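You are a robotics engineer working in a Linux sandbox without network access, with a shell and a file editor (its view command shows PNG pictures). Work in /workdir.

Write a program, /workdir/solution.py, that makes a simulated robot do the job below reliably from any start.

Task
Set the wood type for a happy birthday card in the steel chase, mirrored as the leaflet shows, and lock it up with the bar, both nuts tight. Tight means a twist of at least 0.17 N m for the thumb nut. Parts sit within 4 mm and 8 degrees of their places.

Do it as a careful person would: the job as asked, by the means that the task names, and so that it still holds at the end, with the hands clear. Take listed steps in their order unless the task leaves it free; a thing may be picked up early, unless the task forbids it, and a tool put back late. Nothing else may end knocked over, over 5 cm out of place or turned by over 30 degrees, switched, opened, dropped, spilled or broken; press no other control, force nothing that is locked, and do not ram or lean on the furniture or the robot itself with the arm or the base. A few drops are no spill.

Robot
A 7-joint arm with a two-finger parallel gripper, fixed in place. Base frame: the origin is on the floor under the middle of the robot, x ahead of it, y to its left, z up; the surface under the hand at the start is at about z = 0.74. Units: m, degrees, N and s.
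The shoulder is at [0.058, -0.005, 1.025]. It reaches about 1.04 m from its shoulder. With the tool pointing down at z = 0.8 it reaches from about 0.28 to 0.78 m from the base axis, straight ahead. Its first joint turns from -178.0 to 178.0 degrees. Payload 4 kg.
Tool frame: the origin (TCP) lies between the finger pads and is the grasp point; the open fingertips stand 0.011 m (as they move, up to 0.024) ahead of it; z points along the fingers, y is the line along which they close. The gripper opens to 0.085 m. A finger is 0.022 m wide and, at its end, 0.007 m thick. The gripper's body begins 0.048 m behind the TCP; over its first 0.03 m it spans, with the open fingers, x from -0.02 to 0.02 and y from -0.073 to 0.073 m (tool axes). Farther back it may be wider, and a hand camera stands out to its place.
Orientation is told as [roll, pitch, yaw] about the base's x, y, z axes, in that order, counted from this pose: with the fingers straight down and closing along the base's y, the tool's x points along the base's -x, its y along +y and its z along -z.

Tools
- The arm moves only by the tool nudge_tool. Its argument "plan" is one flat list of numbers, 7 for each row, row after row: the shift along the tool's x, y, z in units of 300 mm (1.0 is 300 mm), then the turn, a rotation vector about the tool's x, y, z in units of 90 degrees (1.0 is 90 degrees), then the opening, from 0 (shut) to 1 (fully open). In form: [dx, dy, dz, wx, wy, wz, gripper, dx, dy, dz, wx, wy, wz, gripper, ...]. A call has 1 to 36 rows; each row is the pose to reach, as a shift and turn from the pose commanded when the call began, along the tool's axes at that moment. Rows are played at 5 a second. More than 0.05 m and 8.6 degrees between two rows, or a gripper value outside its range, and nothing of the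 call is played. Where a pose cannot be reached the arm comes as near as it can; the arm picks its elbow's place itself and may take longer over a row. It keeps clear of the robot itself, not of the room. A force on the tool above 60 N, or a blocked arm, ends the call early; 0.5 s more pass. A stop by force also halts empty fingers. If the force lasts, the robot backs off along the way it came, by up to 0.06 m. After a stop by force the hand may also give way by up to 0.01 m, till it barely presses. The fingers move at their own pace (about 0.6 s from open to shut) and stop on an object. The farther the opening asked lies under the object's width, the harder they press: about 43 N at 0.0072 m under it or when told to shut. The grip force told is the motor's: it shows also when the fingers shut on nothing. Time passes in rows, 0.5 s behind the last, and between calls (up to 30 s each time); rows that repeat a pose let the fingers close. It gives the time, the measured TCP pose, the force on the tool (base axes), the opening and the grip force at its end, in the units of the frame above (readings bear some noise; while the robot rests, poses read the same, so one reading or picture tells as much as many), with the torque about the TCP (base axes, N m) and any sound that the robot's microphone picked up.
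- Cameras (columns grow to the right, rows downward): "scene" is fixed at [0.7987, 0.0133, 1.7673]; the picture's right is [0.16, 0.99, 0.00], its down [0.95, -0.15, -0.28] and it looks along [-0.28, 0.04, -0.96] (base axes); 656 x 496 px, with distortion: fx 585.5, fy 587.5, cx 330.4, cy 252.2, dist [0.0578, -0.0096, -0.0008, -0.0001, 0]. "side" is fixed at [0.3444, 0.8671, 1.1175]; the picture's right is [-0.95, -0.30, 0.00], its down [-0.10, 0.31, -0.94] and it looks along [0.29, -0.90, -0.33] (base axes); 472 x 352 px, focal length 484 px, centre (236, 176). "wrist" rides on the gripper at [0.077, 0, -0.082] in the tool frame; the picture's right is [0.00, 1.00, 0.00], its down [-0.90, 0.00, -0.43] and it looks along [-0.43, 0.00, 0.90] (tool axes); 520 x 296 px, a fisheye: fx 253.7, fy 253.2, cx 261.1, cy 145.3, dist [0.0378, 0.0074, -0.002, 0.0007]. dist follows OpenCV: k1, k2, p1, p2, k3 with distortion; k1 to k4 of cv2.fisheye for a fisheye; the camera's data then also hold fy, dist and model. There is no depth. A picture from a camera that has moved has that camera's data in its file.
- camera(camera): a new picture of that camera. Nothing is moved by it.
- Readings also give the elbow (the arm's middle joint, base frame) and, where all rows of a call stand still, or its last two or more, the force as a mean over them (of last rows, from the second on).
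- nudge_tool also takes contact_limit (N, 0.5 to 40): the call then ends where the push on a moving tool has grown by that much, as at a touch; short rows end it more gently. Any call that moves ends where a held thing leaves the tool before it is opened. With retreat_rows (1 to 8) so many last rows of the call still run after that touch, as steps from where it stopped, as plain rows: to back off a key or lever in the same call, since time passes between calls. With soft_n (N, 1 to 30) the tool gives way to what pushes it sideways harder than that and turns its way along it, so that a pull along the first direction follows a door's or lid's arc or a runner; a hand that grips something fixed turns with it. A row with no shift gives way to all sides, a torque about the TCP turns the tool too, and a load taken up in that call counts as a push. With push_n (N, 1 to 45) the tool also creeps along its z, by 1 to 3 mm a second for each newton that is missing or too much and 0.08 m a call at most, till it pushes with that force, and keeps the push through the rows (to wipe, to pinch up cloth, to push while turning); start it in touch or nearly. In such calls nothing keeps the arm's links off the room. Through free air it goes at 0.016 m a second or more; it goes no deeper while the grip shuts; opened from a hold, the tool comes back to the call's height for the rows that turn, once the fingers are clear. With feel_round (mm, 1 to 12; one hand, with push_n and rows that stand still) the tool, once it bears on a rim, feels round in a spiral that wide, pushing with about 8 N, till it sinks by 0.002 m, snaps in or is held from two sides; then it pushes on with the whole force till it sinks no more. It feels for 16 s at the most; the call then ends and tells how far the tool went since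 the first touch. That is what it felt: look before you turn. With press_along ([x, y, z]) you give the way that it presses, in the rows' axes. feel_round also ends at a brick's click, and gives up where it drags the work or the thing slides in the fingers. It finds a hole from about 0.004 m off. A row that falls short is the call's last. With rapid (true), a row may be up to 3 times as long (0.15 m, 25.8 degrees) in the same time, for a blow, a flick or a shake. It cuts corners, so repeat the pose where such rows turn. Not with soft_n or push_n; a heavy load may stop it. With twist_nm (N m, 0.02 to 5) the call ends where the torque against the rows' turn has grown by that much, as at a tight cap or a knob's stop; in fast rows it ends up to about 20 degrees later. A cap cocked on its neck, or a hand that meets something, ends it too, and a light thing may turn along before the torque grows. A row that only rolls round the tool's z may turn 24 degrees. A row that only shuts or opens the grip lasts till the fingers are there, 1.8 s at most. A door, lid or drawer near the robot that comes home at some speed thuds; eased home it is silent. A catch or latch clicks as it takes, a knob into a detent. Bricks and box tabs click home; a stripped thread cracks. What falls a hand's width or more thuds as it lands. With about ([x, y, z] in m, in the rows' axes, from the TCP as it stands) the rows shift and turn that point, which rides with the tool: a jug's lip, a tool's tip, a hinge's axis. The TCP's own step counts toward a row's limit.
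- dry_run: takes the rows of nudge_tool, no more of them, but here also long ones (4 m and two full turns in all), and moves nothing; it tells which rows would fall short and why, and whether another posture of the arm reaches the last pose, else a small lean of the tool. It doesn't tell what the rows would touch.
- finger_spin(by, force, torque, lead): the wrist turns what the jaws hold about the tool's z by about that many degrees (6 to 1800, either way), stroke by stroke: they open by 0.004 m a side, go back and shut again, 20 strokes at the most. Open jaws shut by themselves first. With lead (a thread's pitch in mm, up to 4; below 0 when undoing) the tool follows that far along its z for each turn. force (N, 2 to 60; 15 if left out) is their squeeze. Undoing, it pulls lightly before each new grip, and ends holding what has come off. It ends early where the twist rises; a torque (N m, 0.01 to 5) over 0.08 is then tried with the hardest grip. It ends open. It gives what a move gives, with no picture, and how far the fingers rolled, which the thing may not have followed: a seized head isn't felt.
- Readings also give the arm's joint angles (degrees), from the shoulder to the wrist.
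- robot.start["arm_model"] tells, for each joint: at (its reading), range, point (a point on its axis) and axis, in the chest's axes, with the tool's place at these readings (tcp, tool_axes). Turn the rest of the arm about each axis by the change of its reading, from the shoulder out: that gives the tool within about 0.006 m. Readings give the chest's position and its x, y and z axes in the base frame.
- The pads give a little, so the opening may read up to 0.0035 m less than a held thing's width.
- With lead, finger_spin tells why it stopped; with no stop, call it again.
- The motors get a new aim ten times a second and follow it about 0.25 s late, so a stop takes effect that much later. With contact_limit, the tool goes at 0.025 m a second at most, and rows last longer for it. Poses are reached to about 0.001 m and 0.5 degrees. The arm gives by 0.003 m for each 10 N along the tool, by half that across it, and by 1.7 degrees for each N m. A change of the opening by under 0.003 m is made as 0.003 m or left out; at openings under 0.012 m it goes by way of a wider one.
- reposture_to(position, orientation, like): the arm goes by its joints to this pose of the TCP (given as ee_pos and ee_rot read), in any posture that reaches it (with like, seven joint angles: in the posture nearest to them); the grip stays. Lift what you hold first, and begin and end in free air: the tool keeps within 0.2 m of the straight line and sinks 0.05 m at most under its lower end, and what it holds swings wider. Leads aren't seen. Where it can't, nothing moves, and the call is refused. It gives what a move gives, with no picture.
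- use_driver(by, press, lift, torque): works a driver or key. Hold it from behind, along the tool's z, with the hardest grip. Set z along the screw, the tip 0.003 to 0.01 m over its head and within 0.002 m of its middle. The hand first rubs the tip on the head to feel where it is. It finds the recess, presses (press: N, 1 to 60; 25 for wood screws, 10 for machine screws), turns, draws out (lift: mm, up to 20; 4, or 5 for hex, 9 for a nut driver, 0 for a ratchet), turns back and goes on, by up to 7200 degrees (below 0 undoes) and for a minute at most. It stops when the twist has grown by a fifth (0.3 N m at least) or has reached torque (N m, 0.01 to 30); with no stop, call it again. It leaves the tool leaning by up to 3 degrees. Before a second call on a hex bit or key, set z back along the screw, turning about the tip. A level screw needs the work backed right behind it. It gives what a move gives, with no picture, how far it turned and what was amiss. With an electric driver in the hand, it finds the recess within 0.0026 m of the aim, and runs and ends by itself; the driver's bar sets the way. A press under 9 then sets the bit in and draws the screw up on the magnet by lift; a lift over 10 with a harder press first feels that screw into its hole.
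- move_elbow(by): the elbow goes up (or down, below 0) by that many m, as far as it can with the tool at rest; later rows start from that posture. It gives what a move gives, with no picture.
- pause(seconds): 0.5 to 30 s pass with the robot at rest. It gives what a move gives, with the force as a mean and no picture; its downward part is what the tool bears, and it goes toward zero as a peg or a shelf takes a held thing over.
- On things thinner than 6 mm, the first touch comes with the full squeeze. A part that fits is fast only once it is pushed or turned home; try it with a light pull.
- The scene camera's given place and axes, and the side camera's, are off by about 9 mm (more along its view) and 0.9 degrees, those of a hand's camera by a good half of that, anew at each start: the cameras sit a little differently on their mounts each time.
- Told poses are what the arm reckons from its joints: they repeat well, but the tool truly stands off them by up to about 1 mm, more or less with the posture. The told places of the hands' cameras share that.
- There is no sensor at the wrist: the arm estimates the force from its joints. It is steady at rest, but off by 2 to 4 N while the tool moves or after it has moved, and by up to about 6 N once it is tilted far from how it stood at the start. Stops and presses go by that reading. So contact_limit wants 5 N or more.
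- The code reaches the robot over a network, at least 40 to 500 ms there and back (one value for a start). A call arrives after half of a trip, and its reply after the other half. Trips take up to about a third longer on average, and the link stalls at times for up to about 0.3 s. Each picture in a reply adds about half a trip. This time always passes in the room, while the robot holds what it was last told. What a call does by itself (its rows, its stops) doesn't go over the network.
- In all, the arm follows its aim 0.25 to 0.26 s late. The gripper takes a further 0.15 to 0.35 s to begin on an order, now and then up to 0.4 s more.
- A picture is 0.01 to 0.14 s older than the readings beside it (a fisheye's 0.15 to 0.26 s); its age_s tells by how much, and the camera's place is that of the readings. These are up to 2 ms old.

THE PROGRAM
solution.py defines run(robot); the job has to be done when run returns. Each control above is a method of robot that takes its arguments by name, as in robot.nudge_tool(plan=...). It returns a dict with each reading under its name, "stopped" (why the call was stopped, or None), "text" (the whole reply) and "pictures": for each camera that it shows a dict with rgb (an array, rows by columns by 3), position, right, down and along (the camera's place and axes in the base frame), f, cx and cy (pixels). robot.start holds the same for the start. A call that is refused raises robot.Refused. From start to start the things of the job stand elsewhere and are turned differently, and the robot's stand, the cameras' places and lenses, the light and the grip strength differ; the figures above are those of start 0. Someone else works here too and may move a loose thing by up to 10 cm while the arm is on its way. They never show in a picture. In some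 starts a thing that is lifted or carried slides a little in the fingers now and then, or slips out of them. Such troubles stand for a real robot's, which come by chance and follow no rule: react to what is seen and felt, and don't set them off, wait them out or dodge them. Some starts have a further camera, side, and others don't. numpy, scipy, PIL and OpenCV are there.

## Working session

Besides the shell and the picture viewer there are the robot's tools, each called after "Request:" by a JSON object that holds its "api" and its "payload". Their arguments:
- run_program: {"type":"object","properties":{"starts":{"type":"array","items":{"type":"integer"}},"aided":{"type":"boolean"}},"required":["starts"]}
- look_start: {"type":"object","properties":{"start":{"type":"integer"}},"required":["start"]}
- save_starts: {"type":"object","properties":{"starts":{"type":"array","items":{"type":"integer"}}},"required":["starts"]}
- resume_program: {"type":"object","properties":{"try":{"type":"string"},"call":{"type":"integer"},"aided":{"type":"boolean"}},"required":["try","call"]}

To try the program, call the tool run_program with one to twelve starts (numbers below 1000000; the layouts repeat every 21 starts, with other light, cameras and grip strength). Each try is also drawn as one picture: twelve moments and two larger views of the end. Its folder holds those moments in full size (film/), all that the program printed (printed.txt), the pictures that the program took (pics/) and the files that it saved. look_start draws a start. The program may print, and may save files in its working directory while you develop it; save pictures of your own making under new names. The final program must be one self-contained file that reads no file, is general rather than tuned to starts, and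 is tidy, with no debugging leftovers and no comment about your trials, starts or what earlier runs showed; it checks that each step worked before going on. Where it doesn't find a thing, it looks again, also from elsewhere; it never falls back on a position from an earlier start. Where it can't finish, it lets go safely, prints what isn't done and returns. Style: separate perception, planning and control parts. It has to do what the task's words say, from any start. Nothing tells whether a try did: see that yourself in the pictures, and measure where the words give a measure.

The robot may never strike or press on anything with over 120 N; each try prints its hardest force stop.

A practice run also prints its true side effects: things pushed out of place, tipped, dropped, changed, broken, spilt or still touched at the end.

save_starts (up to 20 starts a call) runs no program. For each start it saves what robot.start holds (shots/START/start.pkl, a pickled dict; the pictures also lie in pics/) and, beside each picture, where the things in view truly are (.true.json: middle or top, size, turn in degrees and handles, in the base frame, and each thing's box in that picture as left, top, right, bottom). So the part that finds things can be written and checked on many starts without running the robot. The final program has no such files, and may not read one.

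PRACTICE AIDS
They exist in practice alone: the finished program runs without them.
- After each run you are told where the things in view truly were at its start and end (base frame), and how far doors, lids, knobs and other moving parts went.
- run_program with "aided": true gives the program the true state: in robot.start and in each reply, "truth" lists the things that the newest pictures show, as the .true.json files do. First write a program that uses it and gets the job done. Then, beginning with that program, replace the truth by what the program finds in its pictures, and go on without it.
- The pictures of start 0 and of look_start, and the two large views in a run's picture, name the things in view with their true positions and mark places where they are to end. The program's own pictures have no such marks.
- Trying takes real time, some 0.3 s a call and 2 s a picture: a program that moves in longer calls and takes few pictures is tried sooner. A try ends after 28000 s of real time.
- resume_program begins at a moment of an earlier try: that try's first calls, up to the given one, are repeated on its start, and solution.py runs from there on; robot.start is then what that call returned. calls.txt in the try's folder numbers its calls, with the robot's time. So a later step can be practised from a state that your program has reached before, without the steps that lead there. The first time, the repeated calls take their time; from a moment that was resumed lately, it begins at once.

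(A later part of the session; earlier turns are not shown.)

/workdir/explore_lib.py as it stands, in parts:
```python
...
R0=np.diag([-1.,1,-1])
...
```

Request:
{"api": "run_program", "payload": {"starts": [0]}}

```text
start 0: the program ran to its end; ended at 143 s after 117 calls; force stops 0; side effects: none; picture: runs/004_start0/film.png
truly, at the start (base frame, m): type chase middle [0.574, 0.042, 0.751], turned -90.0 degrees; daisy block middle [0.65, 0.377, 0.757], turned -87.0 degrees; letter h block middle [0.59, 0.273, 0.757], turned -89.0 degrees; letter a block middle [0.65, 0.325, 0.757], turned -92.0 degrees; letter p block middle [0.579, 0.389, 0.757], turned 142.0 degrees; letter p block middle [0.641, -0.285, 0.757], turned -97.0 degrees; letter y block middle [0.65, 0.273, 0.757], turned -90.0 degrees; daisy block middle [0.648, -0.181, 0.757], turned -94.0 degrees; letter b block middle [0.581, -0.28, 0.757], turned -96.0 degrees; letter i block middle [0.728, 0.275, 0.757], turned 169.0 degrees; letter r block middle [0.588, -0.163, 0.757], turned -151.0 degrees; letter t block middle [0.71, 0.325, 0.757], turned -93.0 degrees; letter h block middle [0.644, -0.233, 0.757], turned -92.0 degrees; letter d block middle [0.59, 0.325, 0.757], turned -91.0 degrees; letter a block middle [0.716, -0.293, 0.757], turned -19.0 degrees; letter y block middle [0.744, -0.117, 0.752], turned -106.0 degrees
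truly, at the end (base frame, m): type chase middle [0.574, 0.042, 0.751], turned -90.0 degrees; daisy block middle [0.65, 0.377, 0.757], turned -87.0 degrees; letter h block middle [0.59, 0.273, 0.757], turned -89.0 degrees; letter a block middle [0.65, 0.325, 0.757], turned -92.0 degrees; letter p block middle [0.579, 0.389, 0.757], turned 142.0 degrees; letter p block middle [0.641, -0.285, 0.757], turned -97.0 degrees; letter y block middle [0.65, 0.273, 0.757], turned -90.0 degrees; daisy block middle [0.648, -0.181, 0.757], turned -94.0 degrees; letter b block middle [0.581, -0.28, 0.757], turned -96.0 degrees; letter i block middle [0.728, 0.275, 0.757], turned 169.0 degrees; letter r block middle [0.588, -0.163, 0.757], turned -151.0 degrees; letter t block middle [0.71, 0.325, 0.757], turned -93.0 degrees; letter h block middle [0.644, -0.233, 0.757], turned -92.0 degrees; letter d block middle [0.59, 0.325, 0.757], turned -91.0 degrees; letter a block middle [0.716, -0.293, 0.757], turned -19.0 degrees; letter y block middle [0.744, -0.117, 0.752], turned -106.0 degrees
 3.5] | elbow: [0.2191, 0.0448, 1.412] | joints allow a turn about the tool's z of: [240.0, -250.0] | 
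go [0.42 0.04 0.86] -180 0 time_s: 134.0 | ee_pos: [0.4199, 0.0393, 0.8601] | ee_rot: [0.0, -0.1, -180.0] | wrist_force: [-0.3, -1.0, -0.4] | mean force: [-0.25, -0.97, -0.42] | moment: [0.18, -0.01, -0.08] | opening: 0.0512 | gripper_force: 0.0 | joint angles: [17.6, 22.9, 15.2, 118.3, -9.2, 39.9, 3.5] | elbow: [0.2191, 0.0448, 1.412] | joints allow a turn about the tool's z of: [240.0, -250.0] | 
go [0.42 0.04 0.86] -180 0 time_s: 135.9 | ee_pos: [0.4199, 0.0393, 0.8601] | ee_rot: [0.0, -0.1, -180.0] | wrist_force: [-0.3, -1.0, -0.5] | mean force: [-0.25, -0.98, -0.42] | moment: [0.19, 0.0, -0.08] | opening: 0.0421 | gripper_force: 0.0 | joint angles: [17.6, 22.9, 15.2, 118.3, -9.2, 39.9, 3.5] | elbow: [0.2191, 0.0448, 1.412] | joints allow a turn about the tool's z of: [240.0, -250.0] | 
go [0.42 0.04 0.86] -180 0 time_s: 137.7 | ee_pos: [0.4199, 0.0393, 0.8601] | ee_rot: [0.0, -0.1, -180.0] | wrist_force: [-0.3, -1.0, -0.4] | mean force: [-0.25, -0.98, -0.42] | moment: [0.18, 0.0, -0.08] | opening: 0.0341 | gripper_force: 0.1 | joint angles: [17.6, 22.9, 15.2, 118.3, -9.2, 39.9, 3.5] | elbow: [0.2191, 0.0448, 1.412] | joints allow a turn about the tool's z of: [240.0, -250.0] | 
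go [0.42 0.04 0.86] -180 0 time_s: 139.5 | ee_pos: [0.4199, 0.0393, 0.8601] | ee_rot: [0.0, -0.1, -180.0] | wrist_force: [-0.2, -1.0, -0.4] | mean force: [-0.26, -0.99, -0.4] | moment: [0.2, 0.01, -0.08] | opening: 0.0252 | gripper_force: 0.1 | joint angles: [17.6, 22.9, 15.2, 118.3, -9.2, 39.9, 3.5] | elbow: [0.2191, 0.0448, 1.412] | joints allow a turn about the tool's z of: [240.0, -250.0] | 
go [0.42 0.04 0.86] -180 0 time_s: 141.3 | ee_pos: [0.4199, 0.0393, 0.8601] | ee_rot: [0.0, -0.1, -180.0] | wrist_force: [-0.3, -1.0, -0.3] | mean force: [-0.28, -1.01, -0.39] | moment: [0.19, 0.0, -0.09] | opening: 0.0172 | gripper_force: 0.0 | joint angles: [17.6, 22.9, 15.2, 118.3, -9.2, 39.9, 3.5] | elbow: [0.2191, 0.0448, 1.412] | joints allow a turn about the tool's z of: [240.0, -250.0] | 
go [0.42 0.04 0.86] -180 0 time_s: 143.2 | ee_pos: [0.4199, 0.0393, 0.8601] | ee_rot: [0.0, -0.1, -180.0] | wrist_force: [-0.3, -1.0, -0.3] | mean force: [-0.27, -1.01, -0.4] | moment: [0.2, 0.0, -0.09] | opening: 0.0 | gripper_force: 32.9 | joint angles: [17.6, 22.9, 15.2, 118.3, -9.2, 39.9, 3.5] | elbow: [0.2191, 0.0448, 1.412] | joints allow a turn about the tool's z of: [240.0, -250.0] |
```

```bash
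cd /workdir; cut -c1-330 runs/004_start0/printed.txt | sed 's/wrist_force.*joint angles//' | head -24; cat > tmp/vl.py <<'E'
import numpy as np, cv2, pickle
from scipy.spatial.transform import Rotation as Rot
class View:
    def __init__(s,pic,he=np.zeros(6)):
        s.rgb=pic['rgb']; s.f=np.array([pic['f'],pic.get('fy',pic['f'])]); s.c=np.array([pic['cx'],pic['cy']]); s.k=np.array(pic['dist'])
        A=np.stack([pic['right'],pic['down'],pic['along']],1); U,_,V=np.linalg.svd(A); s.R0=U@V; s.p0=np.array(pic['position'],float); s.set(he)
    def set(s,he):
        s.R=s.R0@Rot.from_rotvec(he[:3]).as_matrix(); s.p=s.p0+s.R0@he[3:6]
    def proj(s,X):
        q=(X-s.p)@s.R; r=np.hypot(q[...,0],q[...,1])+1e-12; t=np.arctan2(r,q[...,2]); t2=t*t
        d=t*(1+t2*(s.k[0]+t2*(s.k[1]+t2*(s.k[2]+t2*s.k[3]))))
        return q[...,:2]*(d/r)[...,None]*s.f+s.c
    def ray(s,uv):
        m=(np.asarray(uv,float)-s.c)/s.f; d=np.linalg.norm(m,axis=-1)+1e-12; t=d.copy()
        for _ in range(8):
            t2=t*t; t=d/(1+t2*(s.k[0]+t2*(s.k[1]+t2*(s.k[2]+t2*s.k[3]))))
        q=np.concatenate([m*(np.sin(t)/d)[...,None],np.cos(t)[...,None]],-1)
        return q@s.R.T
    def ortho(s,o,ex,ey,w,h,res):
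        a=(np.arange(w)-(w-1)/2)*res; b=(np.arange(h)-(h-1)/2)*res
        X=np.array(o)+a[None,:,None]*np.array(ex)+b[:,None,None]*np.array(ey)
        uv=s.proj(X).astype(np.float32)
        return cv2.remap(s.rgb,uv[...,0],uv[...,1],cv2.INTER_CUBIC)
E
cat > tmp/ba.py <<'E'
import sys; sys.path.insert(0,'/workdir/tmp')
from vl import *
from scipy.optimize import least_squares
log=pickle.load(open('/workdir/runs/004_start0/log.pkl','rb'))
V=[View(r['pictures']['wrist']) for t,r,_ in log if t!='fing']
sift=cv2.SIFT_create(3000,contrastThreshold=0.01)
F=[]
for v in V:
    g=cv2.cvtColor(v.rgb,cv2.COLOR_RGB2GRAY); m=np.ones_like(g); m[185:,:195]=0; m[185:,340:]=0
    kp,d=sift.detectAndCompute(g,m); F.append((np.array([k.pt for k in kp])-0.25,d))
bf=cv2.BFMatcher(); M=[]
for i in range(len(V)):
    for j in range(i):
        if np.linalg.norm(V[i].p-V[j].p)>0.22 or np.linalg.norm(V[i].p-V[j].p)<0.03: continue
        mm=[a for a,b in bf.knnMatch(F[i][1],F[j][1],2) if a.distance<0.7*b.distance]
        if len(mm)<5: continue
        a=F[i][0][[m.queryIdx for m in mm]]; b=F[j][0][[m.trainIdx for m in mm]]
        ra,rb=V[i].ray(a),V[j].ray(b)
        Xa=V[i].p+ra*((0.75-V[i].p[2])/ra[:,2])[:,None]; Xb=V[j].p+rb*((0.75-V[j].p[2])/rb[:,2])[:,None]
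        ok=np.linalg.norm(Xa-Xb,axis=1)<0.03
        if ok.sum()>4: M.append((i,j,a[ok],b[ok]))
print(len(M),sum(len(m[2]) for m in M))
def res(he):
    for v in V: v.set(he)
    out=[]
    for i,j,a,b in M:
        ra,rb=V[i].ray(a),V[j].ray(b); n=np.cross(ra,rb); n/=np.linalg.norm(n,axis=1)[:,None]
        out.append(n@(V[i].p-V[j].p)*1000)
    return np.concatenate(out)
he=np.zeros(6)
for fs in [3,1,0.4]:
    r=least_squares(res,he,loss='cauchy',f_scale=fs,x_scale=0.001); he=r.x; print(np.degrees(he[:3]),he[3:]*1000,np.median(abs(r.fun)))
np.save('/workdir/tmp/he0.npy',he)
E
python3 tmp/ba.py
```

```text
go [0.556  0.042  0.8614] 0 0 time_s: 1.8 | ee_pos: [0.5557, 0.0422, 0.8618] | ee_rot: [0.0, -0.1, 0.1] | : [-23.0, 46.2, -48.5, 90.4, 38.2, 61.1, 144.3] | elbow: [0.334, -0.1239, 1
go [0.546  0.07   0.9065] -45 0 time_s: 4.0 | ee_pos: [0.5464, 0.0702, 0.9066] | ee_rot: [0.0, -0.2, -45.1] | : [-15.4, 38.2, -39.2, 88.7, 26.3, 62.6, 104.8] | elbow: [0.306, -0.
go [0.574  0.06   0.8614] -90 0 time_s: 6.2 | ee_pos: [0.5742, 0.0597, 0.8614] | ee_rot: [0.0, -0.2, -90.2] | : [-8.3, 41.5, -25.4, 86.3, 20.0, 56.8, 67.3] | elbow: [0.333, -0.0459,
go [0.602  0.07   0.9065] -135 0 time_s: 8.5 | ee_pos: [0.6018, 0.0699, 0.906] | ee_rot: [0.0, 0.1, -134.9] | : [-0.8, 39.8, -14.4, 76.8, 10.1, 64.6, 30.4] | elbow: [0.3279, -0.008
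time_s: 9.4
ee_pos: [0.6018, 0.0699, 0.906]
ee_rot: [0.0, 0.1, -134.8]
wrist_force: [-2.2, 1.7, 0.1]
moment: [-0.22, -0.37, -0.16]
opening: 0.0853
gripper_force: 0.1
joint angles: [-0.8, 39.8, -14.4, 76.8, 10.1, 64.6, 30.5]
elbow: [0.3279, -0.0089, 1.3489]
out of reach, approached as far as the arm can: row 1
chest position: [0.0, 0.0, 1.0247]
chest axes: [[1.0, 0.0, 0.0], [0.0, 1.0, 0.0], [0.0, 0.0, 1.0]]
go [0.592  0.042  0.8614] -180 0 time_s: 11.5 | ee_pos: [0.5919, 0.0419, 0.8618] | ee_rot: [0.0, -0.2, -179.8] | : [2.9, 40.5, -2.5, 83.1, 2.0, 56.7, -5.7] | elbow: [0.333, 0.0081,
go [0.602  0.014  0.9065] -225 0 time_s: 13.8 | ee_pos: [0.6013, 0.0141, 0.9066] | ee_rot: [-0.2, 0.1, 135.1] | : [6.7, 38.0, 9.4, 78.7, -6.6, 63.6, -41.3] | elbow: [0.3191, 0.025,
go [0.574  0.024  0.8614] -270 0 time_s: 16.0 | ee_pos: [0.5741, 0.0234, 0.8613] | ee_rot: [-0.1, 0.0, 90.0] | : [14.8, 39.0, 20.4, 88.4, -15.5, 55.4, -79.7] | elbow: [0.3191, 0.063
go [0.5542 0.0077 0.9065] -300 0 time_s: 17.8 | ee_pos: [0.5543, 0.0078, 0.9072] | ee_rot: [0.1, -0.1, 59.9] | : [19.3, 34.3, 29.8, 89.6, -18.8, 61.1, -104.7] | elbow: [0.2881, 0.0
go [0.574  0.0669 0.8407] -270 20 time_s: 19.9 | ee_pos: [0.5735, 0.0665, 0.8409] | ee_rot: [0.2, 19.9, 89.8] | : [35.1, 46.8, 29.8, 84.2, -2.2, 58.0, -101.8] | elbow: [0.316, 0.173,
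go [ 5.740e-01 -4.000e-04  8.343e-01] -270 -20 time_s: 21.9 | ee_pos: [0.5739, -0.0007, 0.8343] | ee_rot: [-0.2, -19.9, 89.8] | : [-8.0, 43.0, 6.3, 88.4, -28.7, 56.7, -59.8] | elbow
go [0.574  0.1101 0.8028] -270 0 time_s: 23.5 | ee_pos: [0.5736, 0.1101, 0.8027] | ee_rot: [0.1, 0.1, 89.8] | : [22.8, 45.1, 18.2, 88.7, -17.0, 49.0, -88.6] | elbow: [0.338, 0.1111,
go [0.54   0.1701 0.8028] -270 0 time_s: 25.0 | ee_pos: [0.5404, 0.1695, 0.8034] | ee_rot: [0.1, 0.0, 89.8] | : [29.9, 43.4, 17.3, 92.3, -16.2, 46.8, -96.1] | elbow: [0.315, 0.14, 1
228 2474
[0.08973709 0.32821315 0.06990874] [-3.48333593 -1.29919739 -1.38346193] 0.7248498699510907
[0.09441105 0.32831315 0.07528365] [-3.45680232 -1.26502302 -1.37528718] 0.7200122119992416
[0.10078368 0.32344438 0.06924698] [-3.41217699 -1.21493624 -1.38105581] 0.7149929875214894
```

```bash
cd /workdir; cat > tmp/o1.py <<'E'
import sys; sys.path.insert(0,'/workdir/tmp')
from vl import *
log=pickle.load(open('/workdir/runs/004_start0/log.pkl','rb')); he=np.load('/workdir/tmp/he0.npy')
V=[View(r['pictures']['wrist'],he) for t,r,_ in log]
out=[]
for z in [0.744,0.756]:
    ims=[v.ortho([0.574,0.042,z],[0,-1,0],[-1,0,0],1200,600,0.00025) for v in V[:8]]
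    im=np.median(ims,0).astype(np.uint8)[:,:,::-1].copy()
    for x in range(-140,141,10): cv2.line(im,(int(599.5+x*4),0),(int(599.5+x*4),12),(0,255,255),1)
    out.append(im)
cv2.imwrite('/workdir/tmp/a.png',np.vstack(out))
ims=[]
for i,box in [(16,(150,40,370,200)),(18,(150,40,370,200)),(26,(150,40,370,200)),(32,(150,40,370,200)),(34,(150,40,370,200)),(36,(150,40,370,200))]:
    ims.append(cv2.resize(V[i].rgb[box[1]:box[3],box[0]:box[2],::-1],None,fx=3,fy=3,interpolation=cv2.INTER_CUBIC))
cv2.imwrite('/workdir/tmp/b.png',np.vstack([np.hstack(ims[:3]),np.hstack(ims[3:])]))
print([(i,t) for i,(t,_,_) in enumerate(log)])
E
python3 tmp/o1.py
```

```text
[(0, 'chase'), (1, 'chase'), (2, 'chase'), (3, 'chase'), (4, 'chase'), (5, 'chase'), (6, 'chase'), (7, 'chase'), (8, 'chase'), (9, 'chase'), (10, 'chase'), (11, 'chase'), (12, 'chase'), (13, 'chase'), (14, 'chase'), (15, 'chase'), (16, 'chase'), (17, 'chase'), (18, 'chase'), (19, 'chase'), (20, 'chase'), (21, 'chase'), (22, 'chase'), (23, 'board'), (24, 'board'), (25, 'board'), (26, 'board'), (27, 'board'), (28, 'board'), (29, 'board'), (30, 'board'), (31, 'board'), (32, 'board'), (33, 'board'), (34, 'board'), (35, 'tray'), (36, 'tray'), (37, 'tray'), (38, 'tray'), (39, 'tray'), (40, 'tray'), (41, 'tray'), (42, 'tray'), (43, 'tray'), (44, 'tray'), (45, 'tray'), (46, 'tray'), (47, 'fing'), (48, 'fing'), (49, 'fing'), (50, 'fing'), (51, 'fing'), (52, 'fing'), (53, 'fing'), (54, 'fing')]
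```

View /workdir/tmp/a.png

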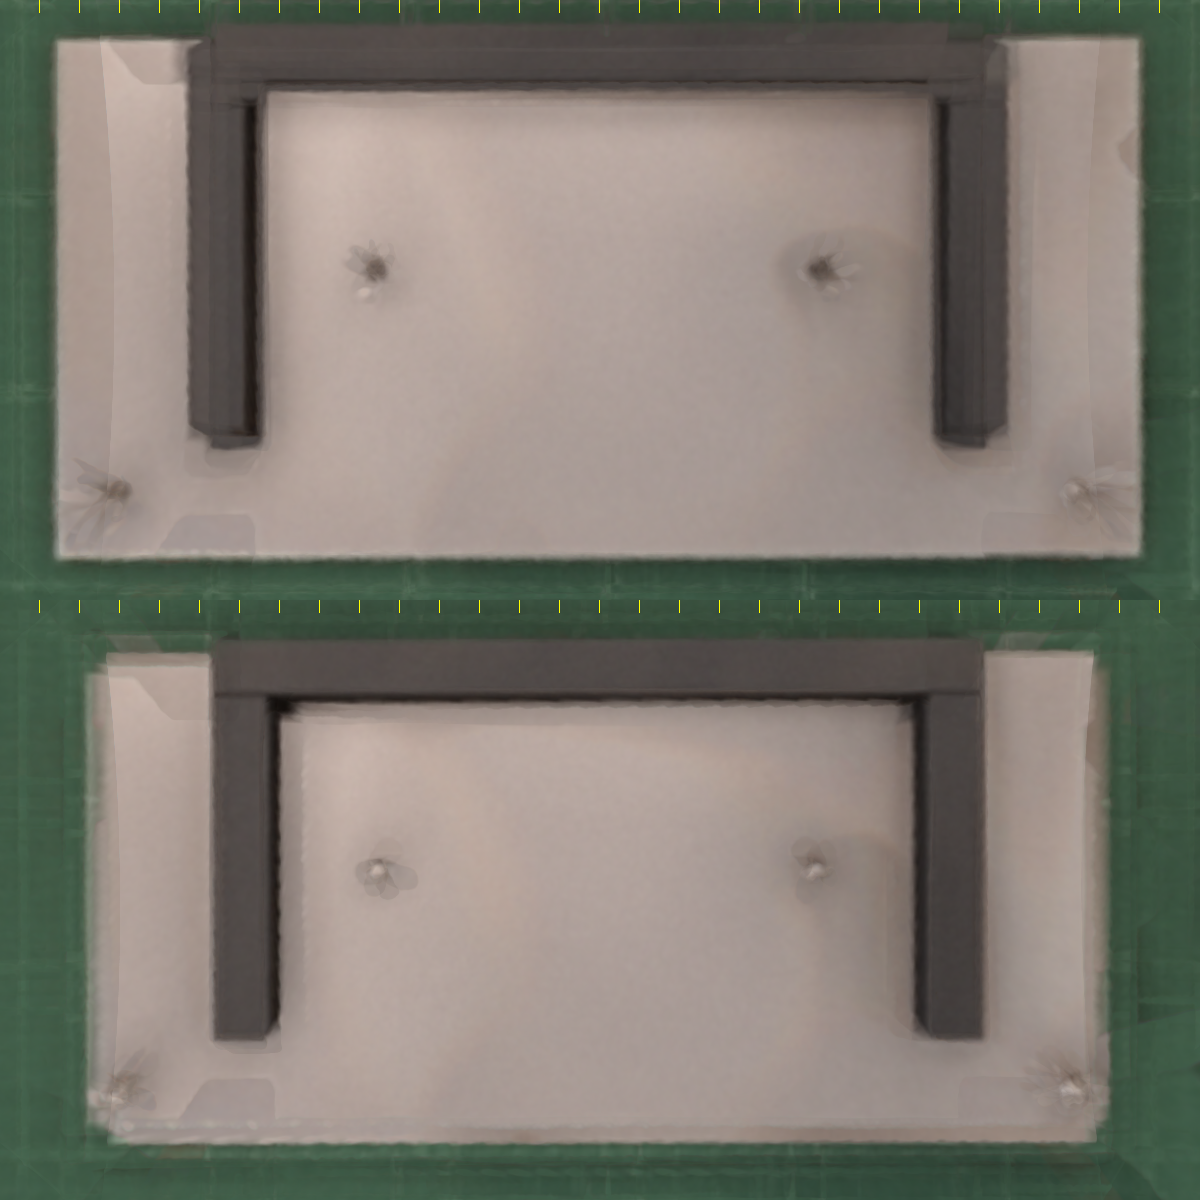

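View /workdir/tmp/b.png

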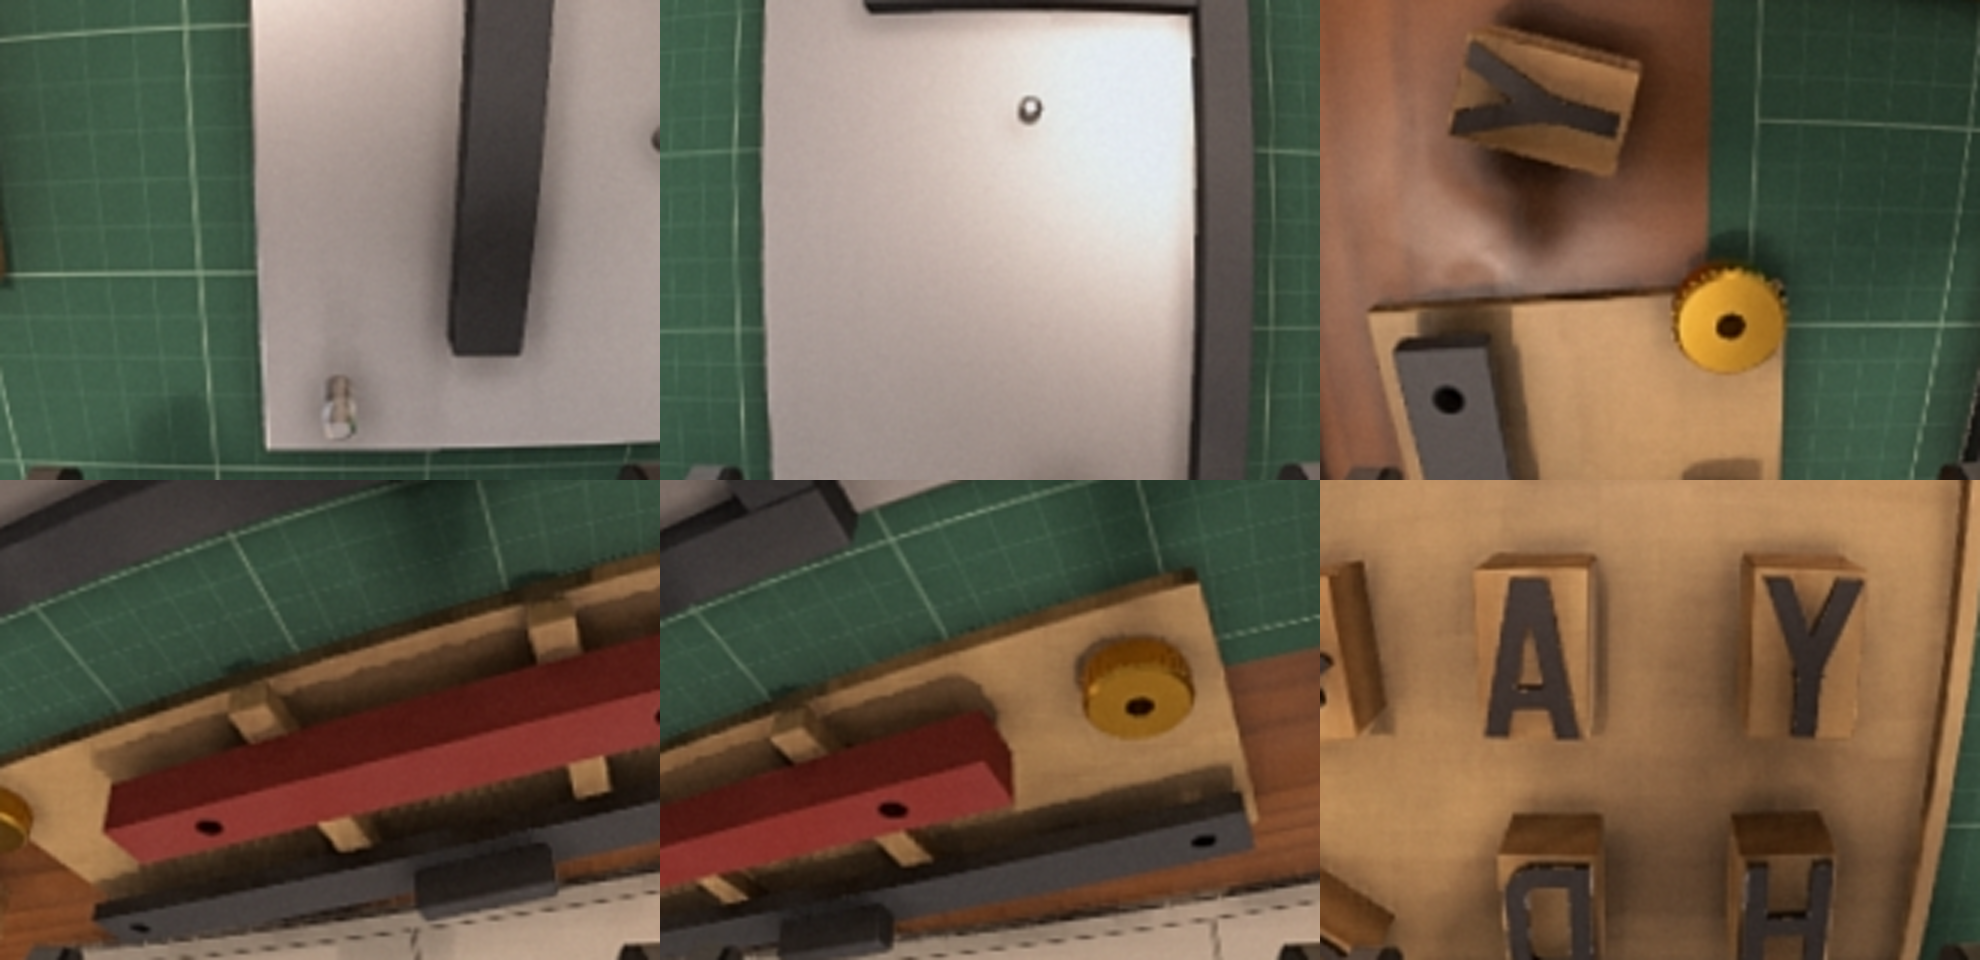

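```bash
cd /workdir; cat >> tmp/vl.py <<'E'
from scipy.optimize import least_squares
from scipy.ndimage import map_coordinates
def Rz(a): return np.array([[np.cos(a),-np.sin(a),0],[np.sin(a),np.cos(a),0],[0,0,1]])
def box_edges(lo,hi,n=(12,12,3),m=0.1):
    P=[];T=[];N=[]
    lo=np.array(lo,float);hi=np.array(hi,float)
    for ax in range(3):
        a,b=[k for k in range(3) if k!=ax]
        for sa in (0,1):
            for sb in (0,1):
                for t in (np.arange(n[ax])+0.5)/n[ax]:
                    p=np.zeros(3); p[ax]=lo[ax]+t*(hi[ax]-lo[ax]); p[a]=(lo,hi)[sa][a]; p[b]=(lo,hi)[sb][b]
                    P.append(p); T.append(np.eye(3)[ax]); N.append([np.eye(3)[a]*(2*sa-1),np.eye(3)[b]*(2*sb-1)])
    return np.array(P),np.array(T),np.array(N)
def hidden(P,eye,boxes,sh=2e-4):
    d=eye-P; d=np.where(abs(d)<1e-9,1e-9,d); h=np.zeros(len(P),bool)
    for lo,hi in boxes:
        t0=(np.array(lo)+sh-P)/d; t1=(np.array(hi)-sh-P)/d
        a=np.minimum(t0,t1).max(1); b=np.maximum(t0,t1).min(1)
        h|=(b>np.maximum(a,0))&(a<1)
    return h
def find_edges(img,uv,tan,rng):
    n=np.stack([-tan[:,1],tan[:,0]],1); s=np.arange(-rng-1,rng+1.01,0.5)
    prof=0
    for o in (-1,0,1):
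        q=(uv[:,None]+o*tan[:,None]+s[None,:,None]*n[:,None]).astype(np.float32)
        prof=prof+cv2.remap(img,q[...,0],q[...,1],cv2.INTER_CUBIC)/3
    g=np.linalg.norm(prof[:,2:]-prof[:,:-2],axis=2); s=s[1:-1]
    k=np.argmax(g[:,1:-1]*(1-0.3*(s[1:-1]/rng)**2),1)+1; i=np.arange(len(k))
    a,b,c=g[i,k-1],g[i,k],g[i,k+1]; ok=(b>=a)&(b>=c)
    off=s[k]+0.5*np.clip(0.5*(a-c)/np.minimum(a-2*b+c,-1e-6),-1,1)
    return uv+off[:,None]*n,n,np.where(ok,b,0)
def fingers_mask(uv): return (uv[:,1]>188)&((uv[:,0]<190)|(uv[:,0]>345))
def fit(model,x0,views,setv,free,ranges=(5,3,2,1.5),prior=None,show=None,minc=12):
    x=np.array(x0,float)
    for rng in ranges:
        obs=[]
        for vi,v in enumerate(views):
            setv(v,x,vi); P,T,ok=model(x,v.p,True)
            uv=v.proj(P); t=v.proj(P+1e-4*T)-uv; t/=np.linalg.norm(t,axis=1)[:,None]+1e-12
            ok=ok&(uv[:,0]>5)&(uv[:,0]<514)&(uv[:,1]>5)&(uv[:,1]<290)&~fingers_mask(uv)
            idx=np.nonzero(ok)[0]
            if len(idx)==0: obs.append((idx,np.zeros((0,2)),np.zeros((0,2)),np.zeros(0))); continue
            q,n,g=find_edges(v.rgb.astype(np.float32),uv[idx],t[idx],rng); k=g>minc
            obs.append((idx[k],q[k],n[k],np.minimum(1,g[k]/40)))
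        def res(y):
            z=x.copy(); z[free]=y; out=[]
            for vi,(v,(idx,q,n,w)) in enumerate(zip(views,obs)):
                setv(v,z,vi); P=model(z,v.p,False)[idx]; out.append(w*((v.proj(P)-q)*n).sum(1))
            if prior: out.append(prior(z))
            return np.concatenate(out)
        r=least_squares(res,x[free],loss='cauchy',f_scale=max(0.3,rng/6),x_scale=1e-3,diff_step=None,max_nfev=6); x[free]=r.x
        print(rng,len(r.fun),np.median(abs(r.fun)))
    return x,obs
def draw(model,x,v,S=3):
    im=cv2.resize(v.rgb[:,:,::-1],None,fx=S,fy=S,interpolation=cv2.INTER_CUBIC); P,T,ok=model(x,v.p,True)
    for u in v.proj(P[ok]): cv2.circle(im,tuple(np.round(((u+0.5)*S-0.5)*16).astype(int)),16,(0,255,255),-1,cv2.LINE_AA,4)
    return im
E
cat > tmp/f1.py <<'E'
import sys; sys.path.insert(0,'/workdir/tmp')
from vl import *
import functools
log=pickle.load(open('/workdir/runs/004_start0/log.pkl','rb')); he=np.load('/workdir/tmp/he0.npy')
V=[View(r['pictures']['wrist'],he) for t,r,_ in log if t=='chase']
names='x y z yaw L W H xo xi yi ye'.split()
x0=np.r_[he,0.574,0.0425,0.744,-np.pi/2,0.135,0.065,0.012,0.096,0.084,0.053,-0.035,np.zeros(6*len(V))]
U=[box_edges([0,0,0],[1,1,1],n) for n in [(30,16,1),(24,2,2),(2,12,2),(2,12,2)]]
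def model(x,eye,full):
    cx,cy,cz,yaw,L,W,H,xo,xi,yi,ye=x[6:17]
    B=[([-L,-W,-0.004],[L,W,0]),([-xo,yi,0],[xo,W,H]),([-xo,ye,0],[-xi,yi,H]),([xi,ye,0],[xo,yi,H])]
    P=np.vstack([np.array(lo)+u[0]*(np.array(hi)-lo) for (lo,hi),u in zip(B,U)]); R=Rz(yaw); o=np.array([cx,cy,cz])
    if not full: return P@R.T+o
    T=np.vstack([u[1] for u in U]); N=np.vstack([u[2] for u in U]); e=(eye-o)@R; d=e-P; d/=np.linalg.norm(d,axis=1)[:,None]
    f=np.einsum('nkj,nj->nk',N,d); sil=f[:,0]*f[:,1]<0
    plate=np.arange(len(P))<len(U[0][0])
    ok=np.where(plate,(P[:,2]>-1e-6)&~((P[:,1]>W-1e-6)&(abs(P[:,0])<xo+0.002)),sil&~((abs(P[:,1]-yi)<1e-6)&(abs(P[:,0])>xi-1e-4)))
    ok&=~hidden(P,e,B)
    return P@R.T+o,T@R.T,ok
def setv(v,x,i): v.set(x[:6]+x[17+6*i:23+6*i])
x,obs=fit(model,x0,V,setv,[0,1,2,3,4,5,6,7,8,9,12,13,14,15,16])
print(np.degrees(x[:3]),x[3:6]*1e3,dict(zip(names,np.round(x[6:17]*1e3,2))))
x,obs=fit(model,x,V,setv,list(range(6))+[6,7,8,9,12,13,14,15,16]+list(range(17,len(x))),ranges=(2,),prior=lambda z:(z[17:].reshape(-1,6)/[0.002,0.002,0.002,.0007,.0007,.0007]).ravel()*0.3)
print(np.degrees(x[:3]),x[3:6]*1e3,dict(zip(names,np.round(x[6:17]*1e3,2))))
for i,v in enumerate(V):
    d=x[17+6*i:23+6*i]; print(i,np.degrees(v.R0@d[:3]).round(2),(v.R0@d[3:]*1e3).round(2))
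np.save('/workdir/tmp/chasefit.npy',x)
setv(V[2],x,2); cv2.imwrite('/workdir/tmp/a.png',draw(model,x,V[2]))
E
time python3 tmp/f1.py
```

```text
5 2938 0.3223168891677457
3 2862 0.3134158079979357
2 2719 0.2951789630198545
1.5 2596 0.26317919556277525
[-0.02351363  0.41908989  0.11228308] [-3.74968353 -1.55112606 -2.37225845] {'x': np.float64(574.68), 'y': np.float64(42.6), 'z': np.float64(746.1), 'yaw': np.float64(-1569.57), 'L': np.float64(135.0), 'W': np.float64(65.0), 'H': np.float64(9.46), 'xo': np.float64(96.98), 'xi': np.float64(83.44), 'yi': np.float64(51.37), 'ye': np.float64(-35.87)}
2 2885 0.17030272135388239
[-0.0235207   0.40315939  0.10781392] [-3.66663612 -1.53525741 -2.42152499] {'x': np.float64(574.63), 'y': np.float64(42.59), 'z': np.float64(746.12), 'yaw': np.float64(-1569.47), 'L': np.float64(135.0), 'W': np.float64(65.0), 'H': np.float64(9.38), 'xo': np.float64(97.06), 'xi': np.float64(83.49), 'yi': np.float64(51.49), 'ye': np.float64(-35.88)}
0 [-0.    0.01 -0.01] [-0.2  -0.3  -0.64]
1 [0.01 0.01 0.  ] [-0.24  0.22 -0.53]
2 [ 0.  0. -0.] [-0.05 -0.09 -0.03]
3 [-0.  0.  0.] [0.27 0.01 0.22]
4 [0. 0. 0.] [ 0.08  0.14 -0.13]
5 [ 0.  0. -0.] [0.07 0.12 0.15]
6 [ 0. -0. -0.] [0.18 0.07 0.18]
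7 [ 0.01  0.01 -0.  ] [-0.32  0.58 -0.14]
8 [-0.  0. -0.] [-0.2  -0.05 -0.27]
9 [-0.01  0.    0.  ] [ 0.14 -0.26 -0.12]
10 [ 0.01 -0.   -0.  ] [ 0.04  0.54 -0.11]
11 [0.01 0.   0.  ] [-0.22  0.92  0.1 ]
12 [-0.01 -0.   -0.  ] [ 0.11 -0.59 -0.23]
13 [-0.01 -0.    0.  ] [ 0.45 -0.99  1.42]
14 [ 0.01 -0.    0.  ] [0.41 0.02 0.27]
15 [0.01 0.   0.  ] [ 0.22  0.01 -0.46]
16 [ 0.  0. -0.] [-0.08  0.53  0.12]
17 [0. 0. 0.] [-0.05 -0.12 -0.03]
18 [ 0. -0.  0.] [ 0.08 -0.21 -0.36]
19 [-0.  0. -0.] [-0.12  0.02  0.12]
20 [0. 0. 0.] [0.12 0.04 0.38]
21 [ 0.  0. -0.] [-0.25  0.24 -0.13]
22 [-0.01  0.    0.  ] [-0.39 -0.85  0.23]
real	0m1.949s
user	0m3.051s
sys	0m0.075s
```

View /workdir/tmp/a.png

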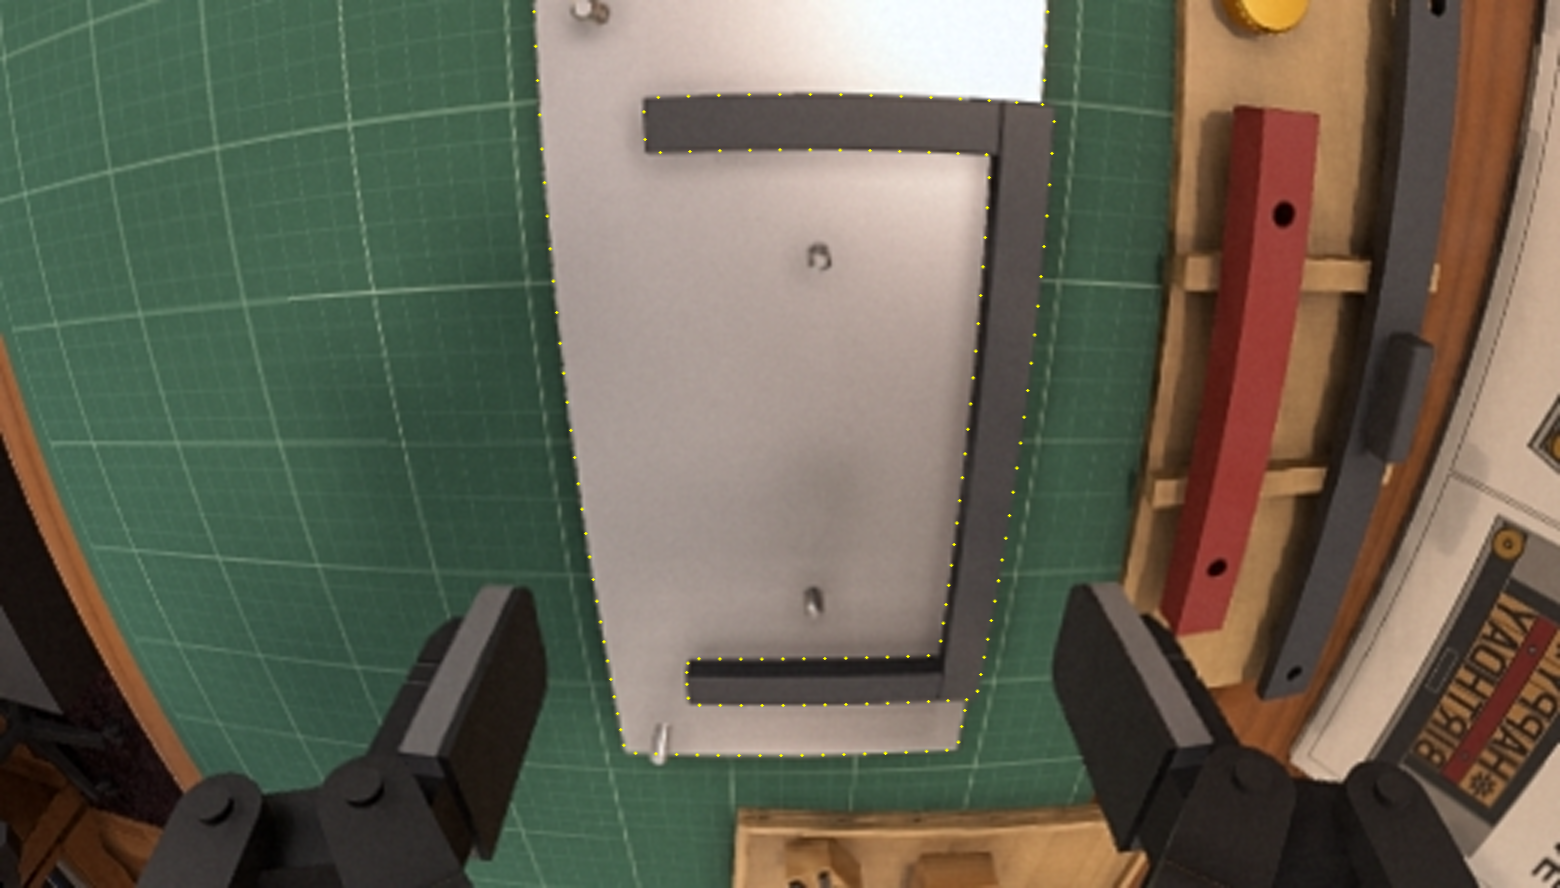

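```bash
cd /workdir; python3 - <<'E'
s=open('tmp/vl.py').read()
s=s.replace("""        r=least_squares(res,x[free],loss='cauchy',f_scale=max(0.3,rng/6),x_scale=1e-3,diff_step=None,max_nfev=6); x[free]=r.x
        print(rng,len(r.fun),np.median(abs(r.fun)))""","""        y=x[free].copy(); nob=sum(len(o[0]) for o in obs)
        r0=res(y); J=np.stack([(res(y+1e-6*e)-r0)/1e-6 for e in np.eye(len(y))],1); d=np.zeros(len(y))
        for it in range(8):
            r=r0+J@d; w=1/(1+(r/max(0.3,rng/6))**2); w[nob:]=1
            H=(J*w[:,None]).T@J+1e-3*np.eye(len(y)); d=-np.linalg.solve(H,(J*w[:,None]).T@r0)
        x[free]=y+d; fit.sd=np.zeros(len(x)); fit.sd[free]=0.3*np.sqrt(np.diag(np.linalg.inv(H)))
    print(rng,len(r),np.median(abs(r[:nob])))""")
s=s.replace("find_edges(v.rgb.astype(np.float32),","find_edges(255*(v.rgb.astype(np.float32)/255)**GAM[0],")
s=s.replace("def Rz(a)","GAM=[1.0]\ndef Rz(a)")
open('tmp/vl.py','w').write(s)
s=open('tmp/f1.py').read()
s=s[:s.index('x,obs=fit')]+'''
for gam in [1.0,1.6,2.2]:
    GAM[0]=gam
    x,obs=fit(model,x0,V,setv,list(range(17)),ranges=(5,3,2,2,2))
    print(gam,np.degrees(x[:3]).round(3),(x[3:6]*1e3).round(2),' '.join(f'{n}={a*1e3:.2f}' for n,a in zip(names,x[6:17])))
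    x,obs=fit(model,x,V,setv,list(range(len(x))),ranges=(2,2),prior=lambda z:(z[17:].reshape(-1,6)/[0.001,0.001,0.001,.0003,.0003,.0003]).ravel()*0.5)
    print(gam,np.degrees(x[:3]).round(3),(x[3:6]*1e3).round(2),' '.join(f'{n}={a*1e3:.2f}' for n,a in zip(names,x[6:17])))
for i,v in enumerate(V):
    d=x[17+6*i:23+6*i]; print(i,np.degrees(v.R0@d[:3]).round(2),(v.R0@d[3:]*1e3).round(2))
np.save('/workdir/tmp/chasefit.npy',x)
'''
open('tmp/f1.py','w').write(s)
E
time python3 tmp/f1.py
```

```text
2 2758 0.22467713082282093
1.0 [-0.018  0.41   0.103] [-3.69 -1.47 -1.46] x=574.53 y=42.60 z=746.25 yaw=-1569.49 L=134.49 W=64.42 H=9.27 xo=96.68 xi=83.07 yi=51.24 ye=-35.61
2 2940 0.13398637967044869
1.0 [-0.058  0.355  0.103] [-3.46 -1.54 -1.5 ] x=574.44 y=42.61 z=746.30 yaw=-1569.52 L=134.53 W=64.42 H=9.39 xo=96.61 xi=83.10 yi=51.28 ye=-35.58
2 2717 0.21381485875054285
1.6 [-0.037  0.401  0.103] [-3.65 -1.53 -1.41] x=574.57 y=42.59 z=746.17 yaw=-1569.42 L=134.41 W=64.36 H=9.30 xo=96.74 xi=82.94 yi=51.09 ye=-35.75
2 2891 0.12358339288895406
1.6 [-0.059  0.355  0.113] [-3.46 -1.57 -1.41] x=574.49 y=42.62 z=746.16 yaw=-1569.70 L=134.43 W=64.35 H=9.45 xo=96.67 xi=82.98 yi=51.14 ye=-35.70
2 2618 0.20524006203863887
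2.2 [-0.045  0.397  0.109] [-3.63 -1.55 -1.32] x=574.58 y=42.60 z=746.09 yaw=-1569.55 L=134.30 W=64.28 H=9.35 xo=96.78 xi=82.83 yi=51.01 ye=-35.84
2 2776 0.11735278468215765
2.2 [-0.064  0.352  0.116] [-3.45 -1.63 -1.3 ] x=574.52 y=42.62 z=745.96 yaw=-1569.73 L=134.39 W=64.30 H=9.56 xo=96.72 xi=82.90 yi=51.05 ye=-35.80
0 [-0.    0.05 -0.01] [-0.11 -0.09 -0.21]
1 [0.05 0.03 0.02] [-0.15  0.24 -0.13]
2 [0.   0.01 0.  ] [ 0.01 -0.13 -0.08]
3 [0.01 0.   0.02] [0.15 0.04 0.14]
4 [0.02 0.02 0.  ] [ 0.02  0.05 -0.01]
5 [ 0.    0.01 -0.01] [-0.    0.07  0.01]
6 [ 0.04 -0.01 -0.02] [ 0.03 -0.03  0.02]
7 [ 0.05  0.06 -0.01] [-0.32  0.23 -0.06]
8 [-0.01  0.02 -0.02] [-0.18 -0.03 -0.24]
9 [-0.03 -0.01  0.01] [ 0.09 -0.1  -0.17]
10 [ 0.04 -0.   -0.01] [ 0.01  0.29 -0.17]
11 [ 0.04  0.01 -0.02] [ 0.    0.21 -0.06]
12 [-0.01 -0.01 -0.04] [ 0.2  -0.03 -0.1 ]
13 [-0.03 -0.03 -0.02] [ 0.28 -0.37  0.67]
14 [0.02 0.01 0.03] [0.1  0.01 0.36]
15 [0.01 0.02 0.02] [ 0.03 -0.14 -0.16]
16 [0.   0.01 0.02] [0.05 0.03 0.08]
17 [ 0.03 -0.01 -0.02] [ 0.12  0.34 -0.04]
18 [0.01 0.   0.02] [ 0.01 -0.1  -0.21]
19 [-0.01  0.    0.  ] [-0.12  0.09  0.02]
20 [0.   0.   0.03] [-0.02  0.01  0.54]
21 [-0.01  0.01 -0.  ] [-0.04 -0.36 -0.14]
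22 [-0.01  0.01 -0.01] [-0.16 -0.22 -0.03]
real	0m2.791s
user	0m3.554s
sys	0m0.125s
```

```bash
cd /workdir; cat > tmp/o2.py <<'E'
import sys; sys.path.insert(0,'/workdir/tmp')
from vl import *
log=pickle.load(open('/workdir/runs/004_start0/log.pkl','rb')); x=np.load('/workdir/tmp/chasefit.npy')
V=[View(r['pictures']['wrist'],x[:6]) for t,r,_ in log]
o=x[6:9].copy(); o[2]=0.746; R=Rz(x[9])
rows=[]
for (px,py) in [(-0.055,0.008),(0.055,0.008),(-0.12,-0.048),(0.12,-0.048)]:
    c=o+R@[px,py,0]; ims=[]
    for i,v in enumerate(V[:23]):
        v.set(x[:6]+x[17+6*i:23+6*i]); uv=v.proj(c+[0,0,0.008])
        if not(10<uv[0]<510 and 10<uv[1]<285) or fingers_mask(uv[None])[0]: continue
        d=v.p-c; ang=np.degrees(np.arctan2(np.hypot(*d[:2]),d[2])); h=np.array([-d[1],d[0],0]); h/=np.linalg.norm(h)
        if ang<22: continue
        im=v.ortho(c+[0,0,0.008],h,[0,0,-1],130,320,0.0001)[:,:,::-1].copy()
        cv2.line(im,(65,0),(65,30),(0,0,255),1);cv2.line(im,(65,290),(65,320),(0,0,255),1)
        for z in range(0,21,5): cv2.line(im,(0,240-10*z),(15,240-10*z),(0,0,255),1)
        cv2.putText(im,f'{ang:.0f}',(80,15),0,0.5,(0,255,255),1)
        ims.append((np.linalg.norm(d)/np.sin(np.radians(ang)),im))
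    ims=[i for _,i in sorted(ims,key=lambda a:a[0])][:5]
    while len(ims)<5: ims.append(ims[0]*0)
    rows.append(np.hstack(ims))
cv2.imwrite('/workdir/tmp/a.png',np.vstack([np.hstack(rows[:2]),np.hstack(rows[2:])]))
out=[]
for z in [0.758,0.764,0.770]:
    ims=[]
    for v in V[23:35]:
        im=v.ortho([0.72,0.04,z],[0,-1,0],[-1,0,0],1200,440,0.00025).astype(float); im[im.sum(2)==0]=np.nan; ims.append(im)
    out.append(np.nan_to_num(np.nanmedian(ims,0)).astype(np.uint8)[:,:,::-1])
cv2.imwrite('/workdir/tmp/b.png',np.vstack(out))
E
python3 tmp/o2.py 2>/dev/null
```

```text
(no output)
```

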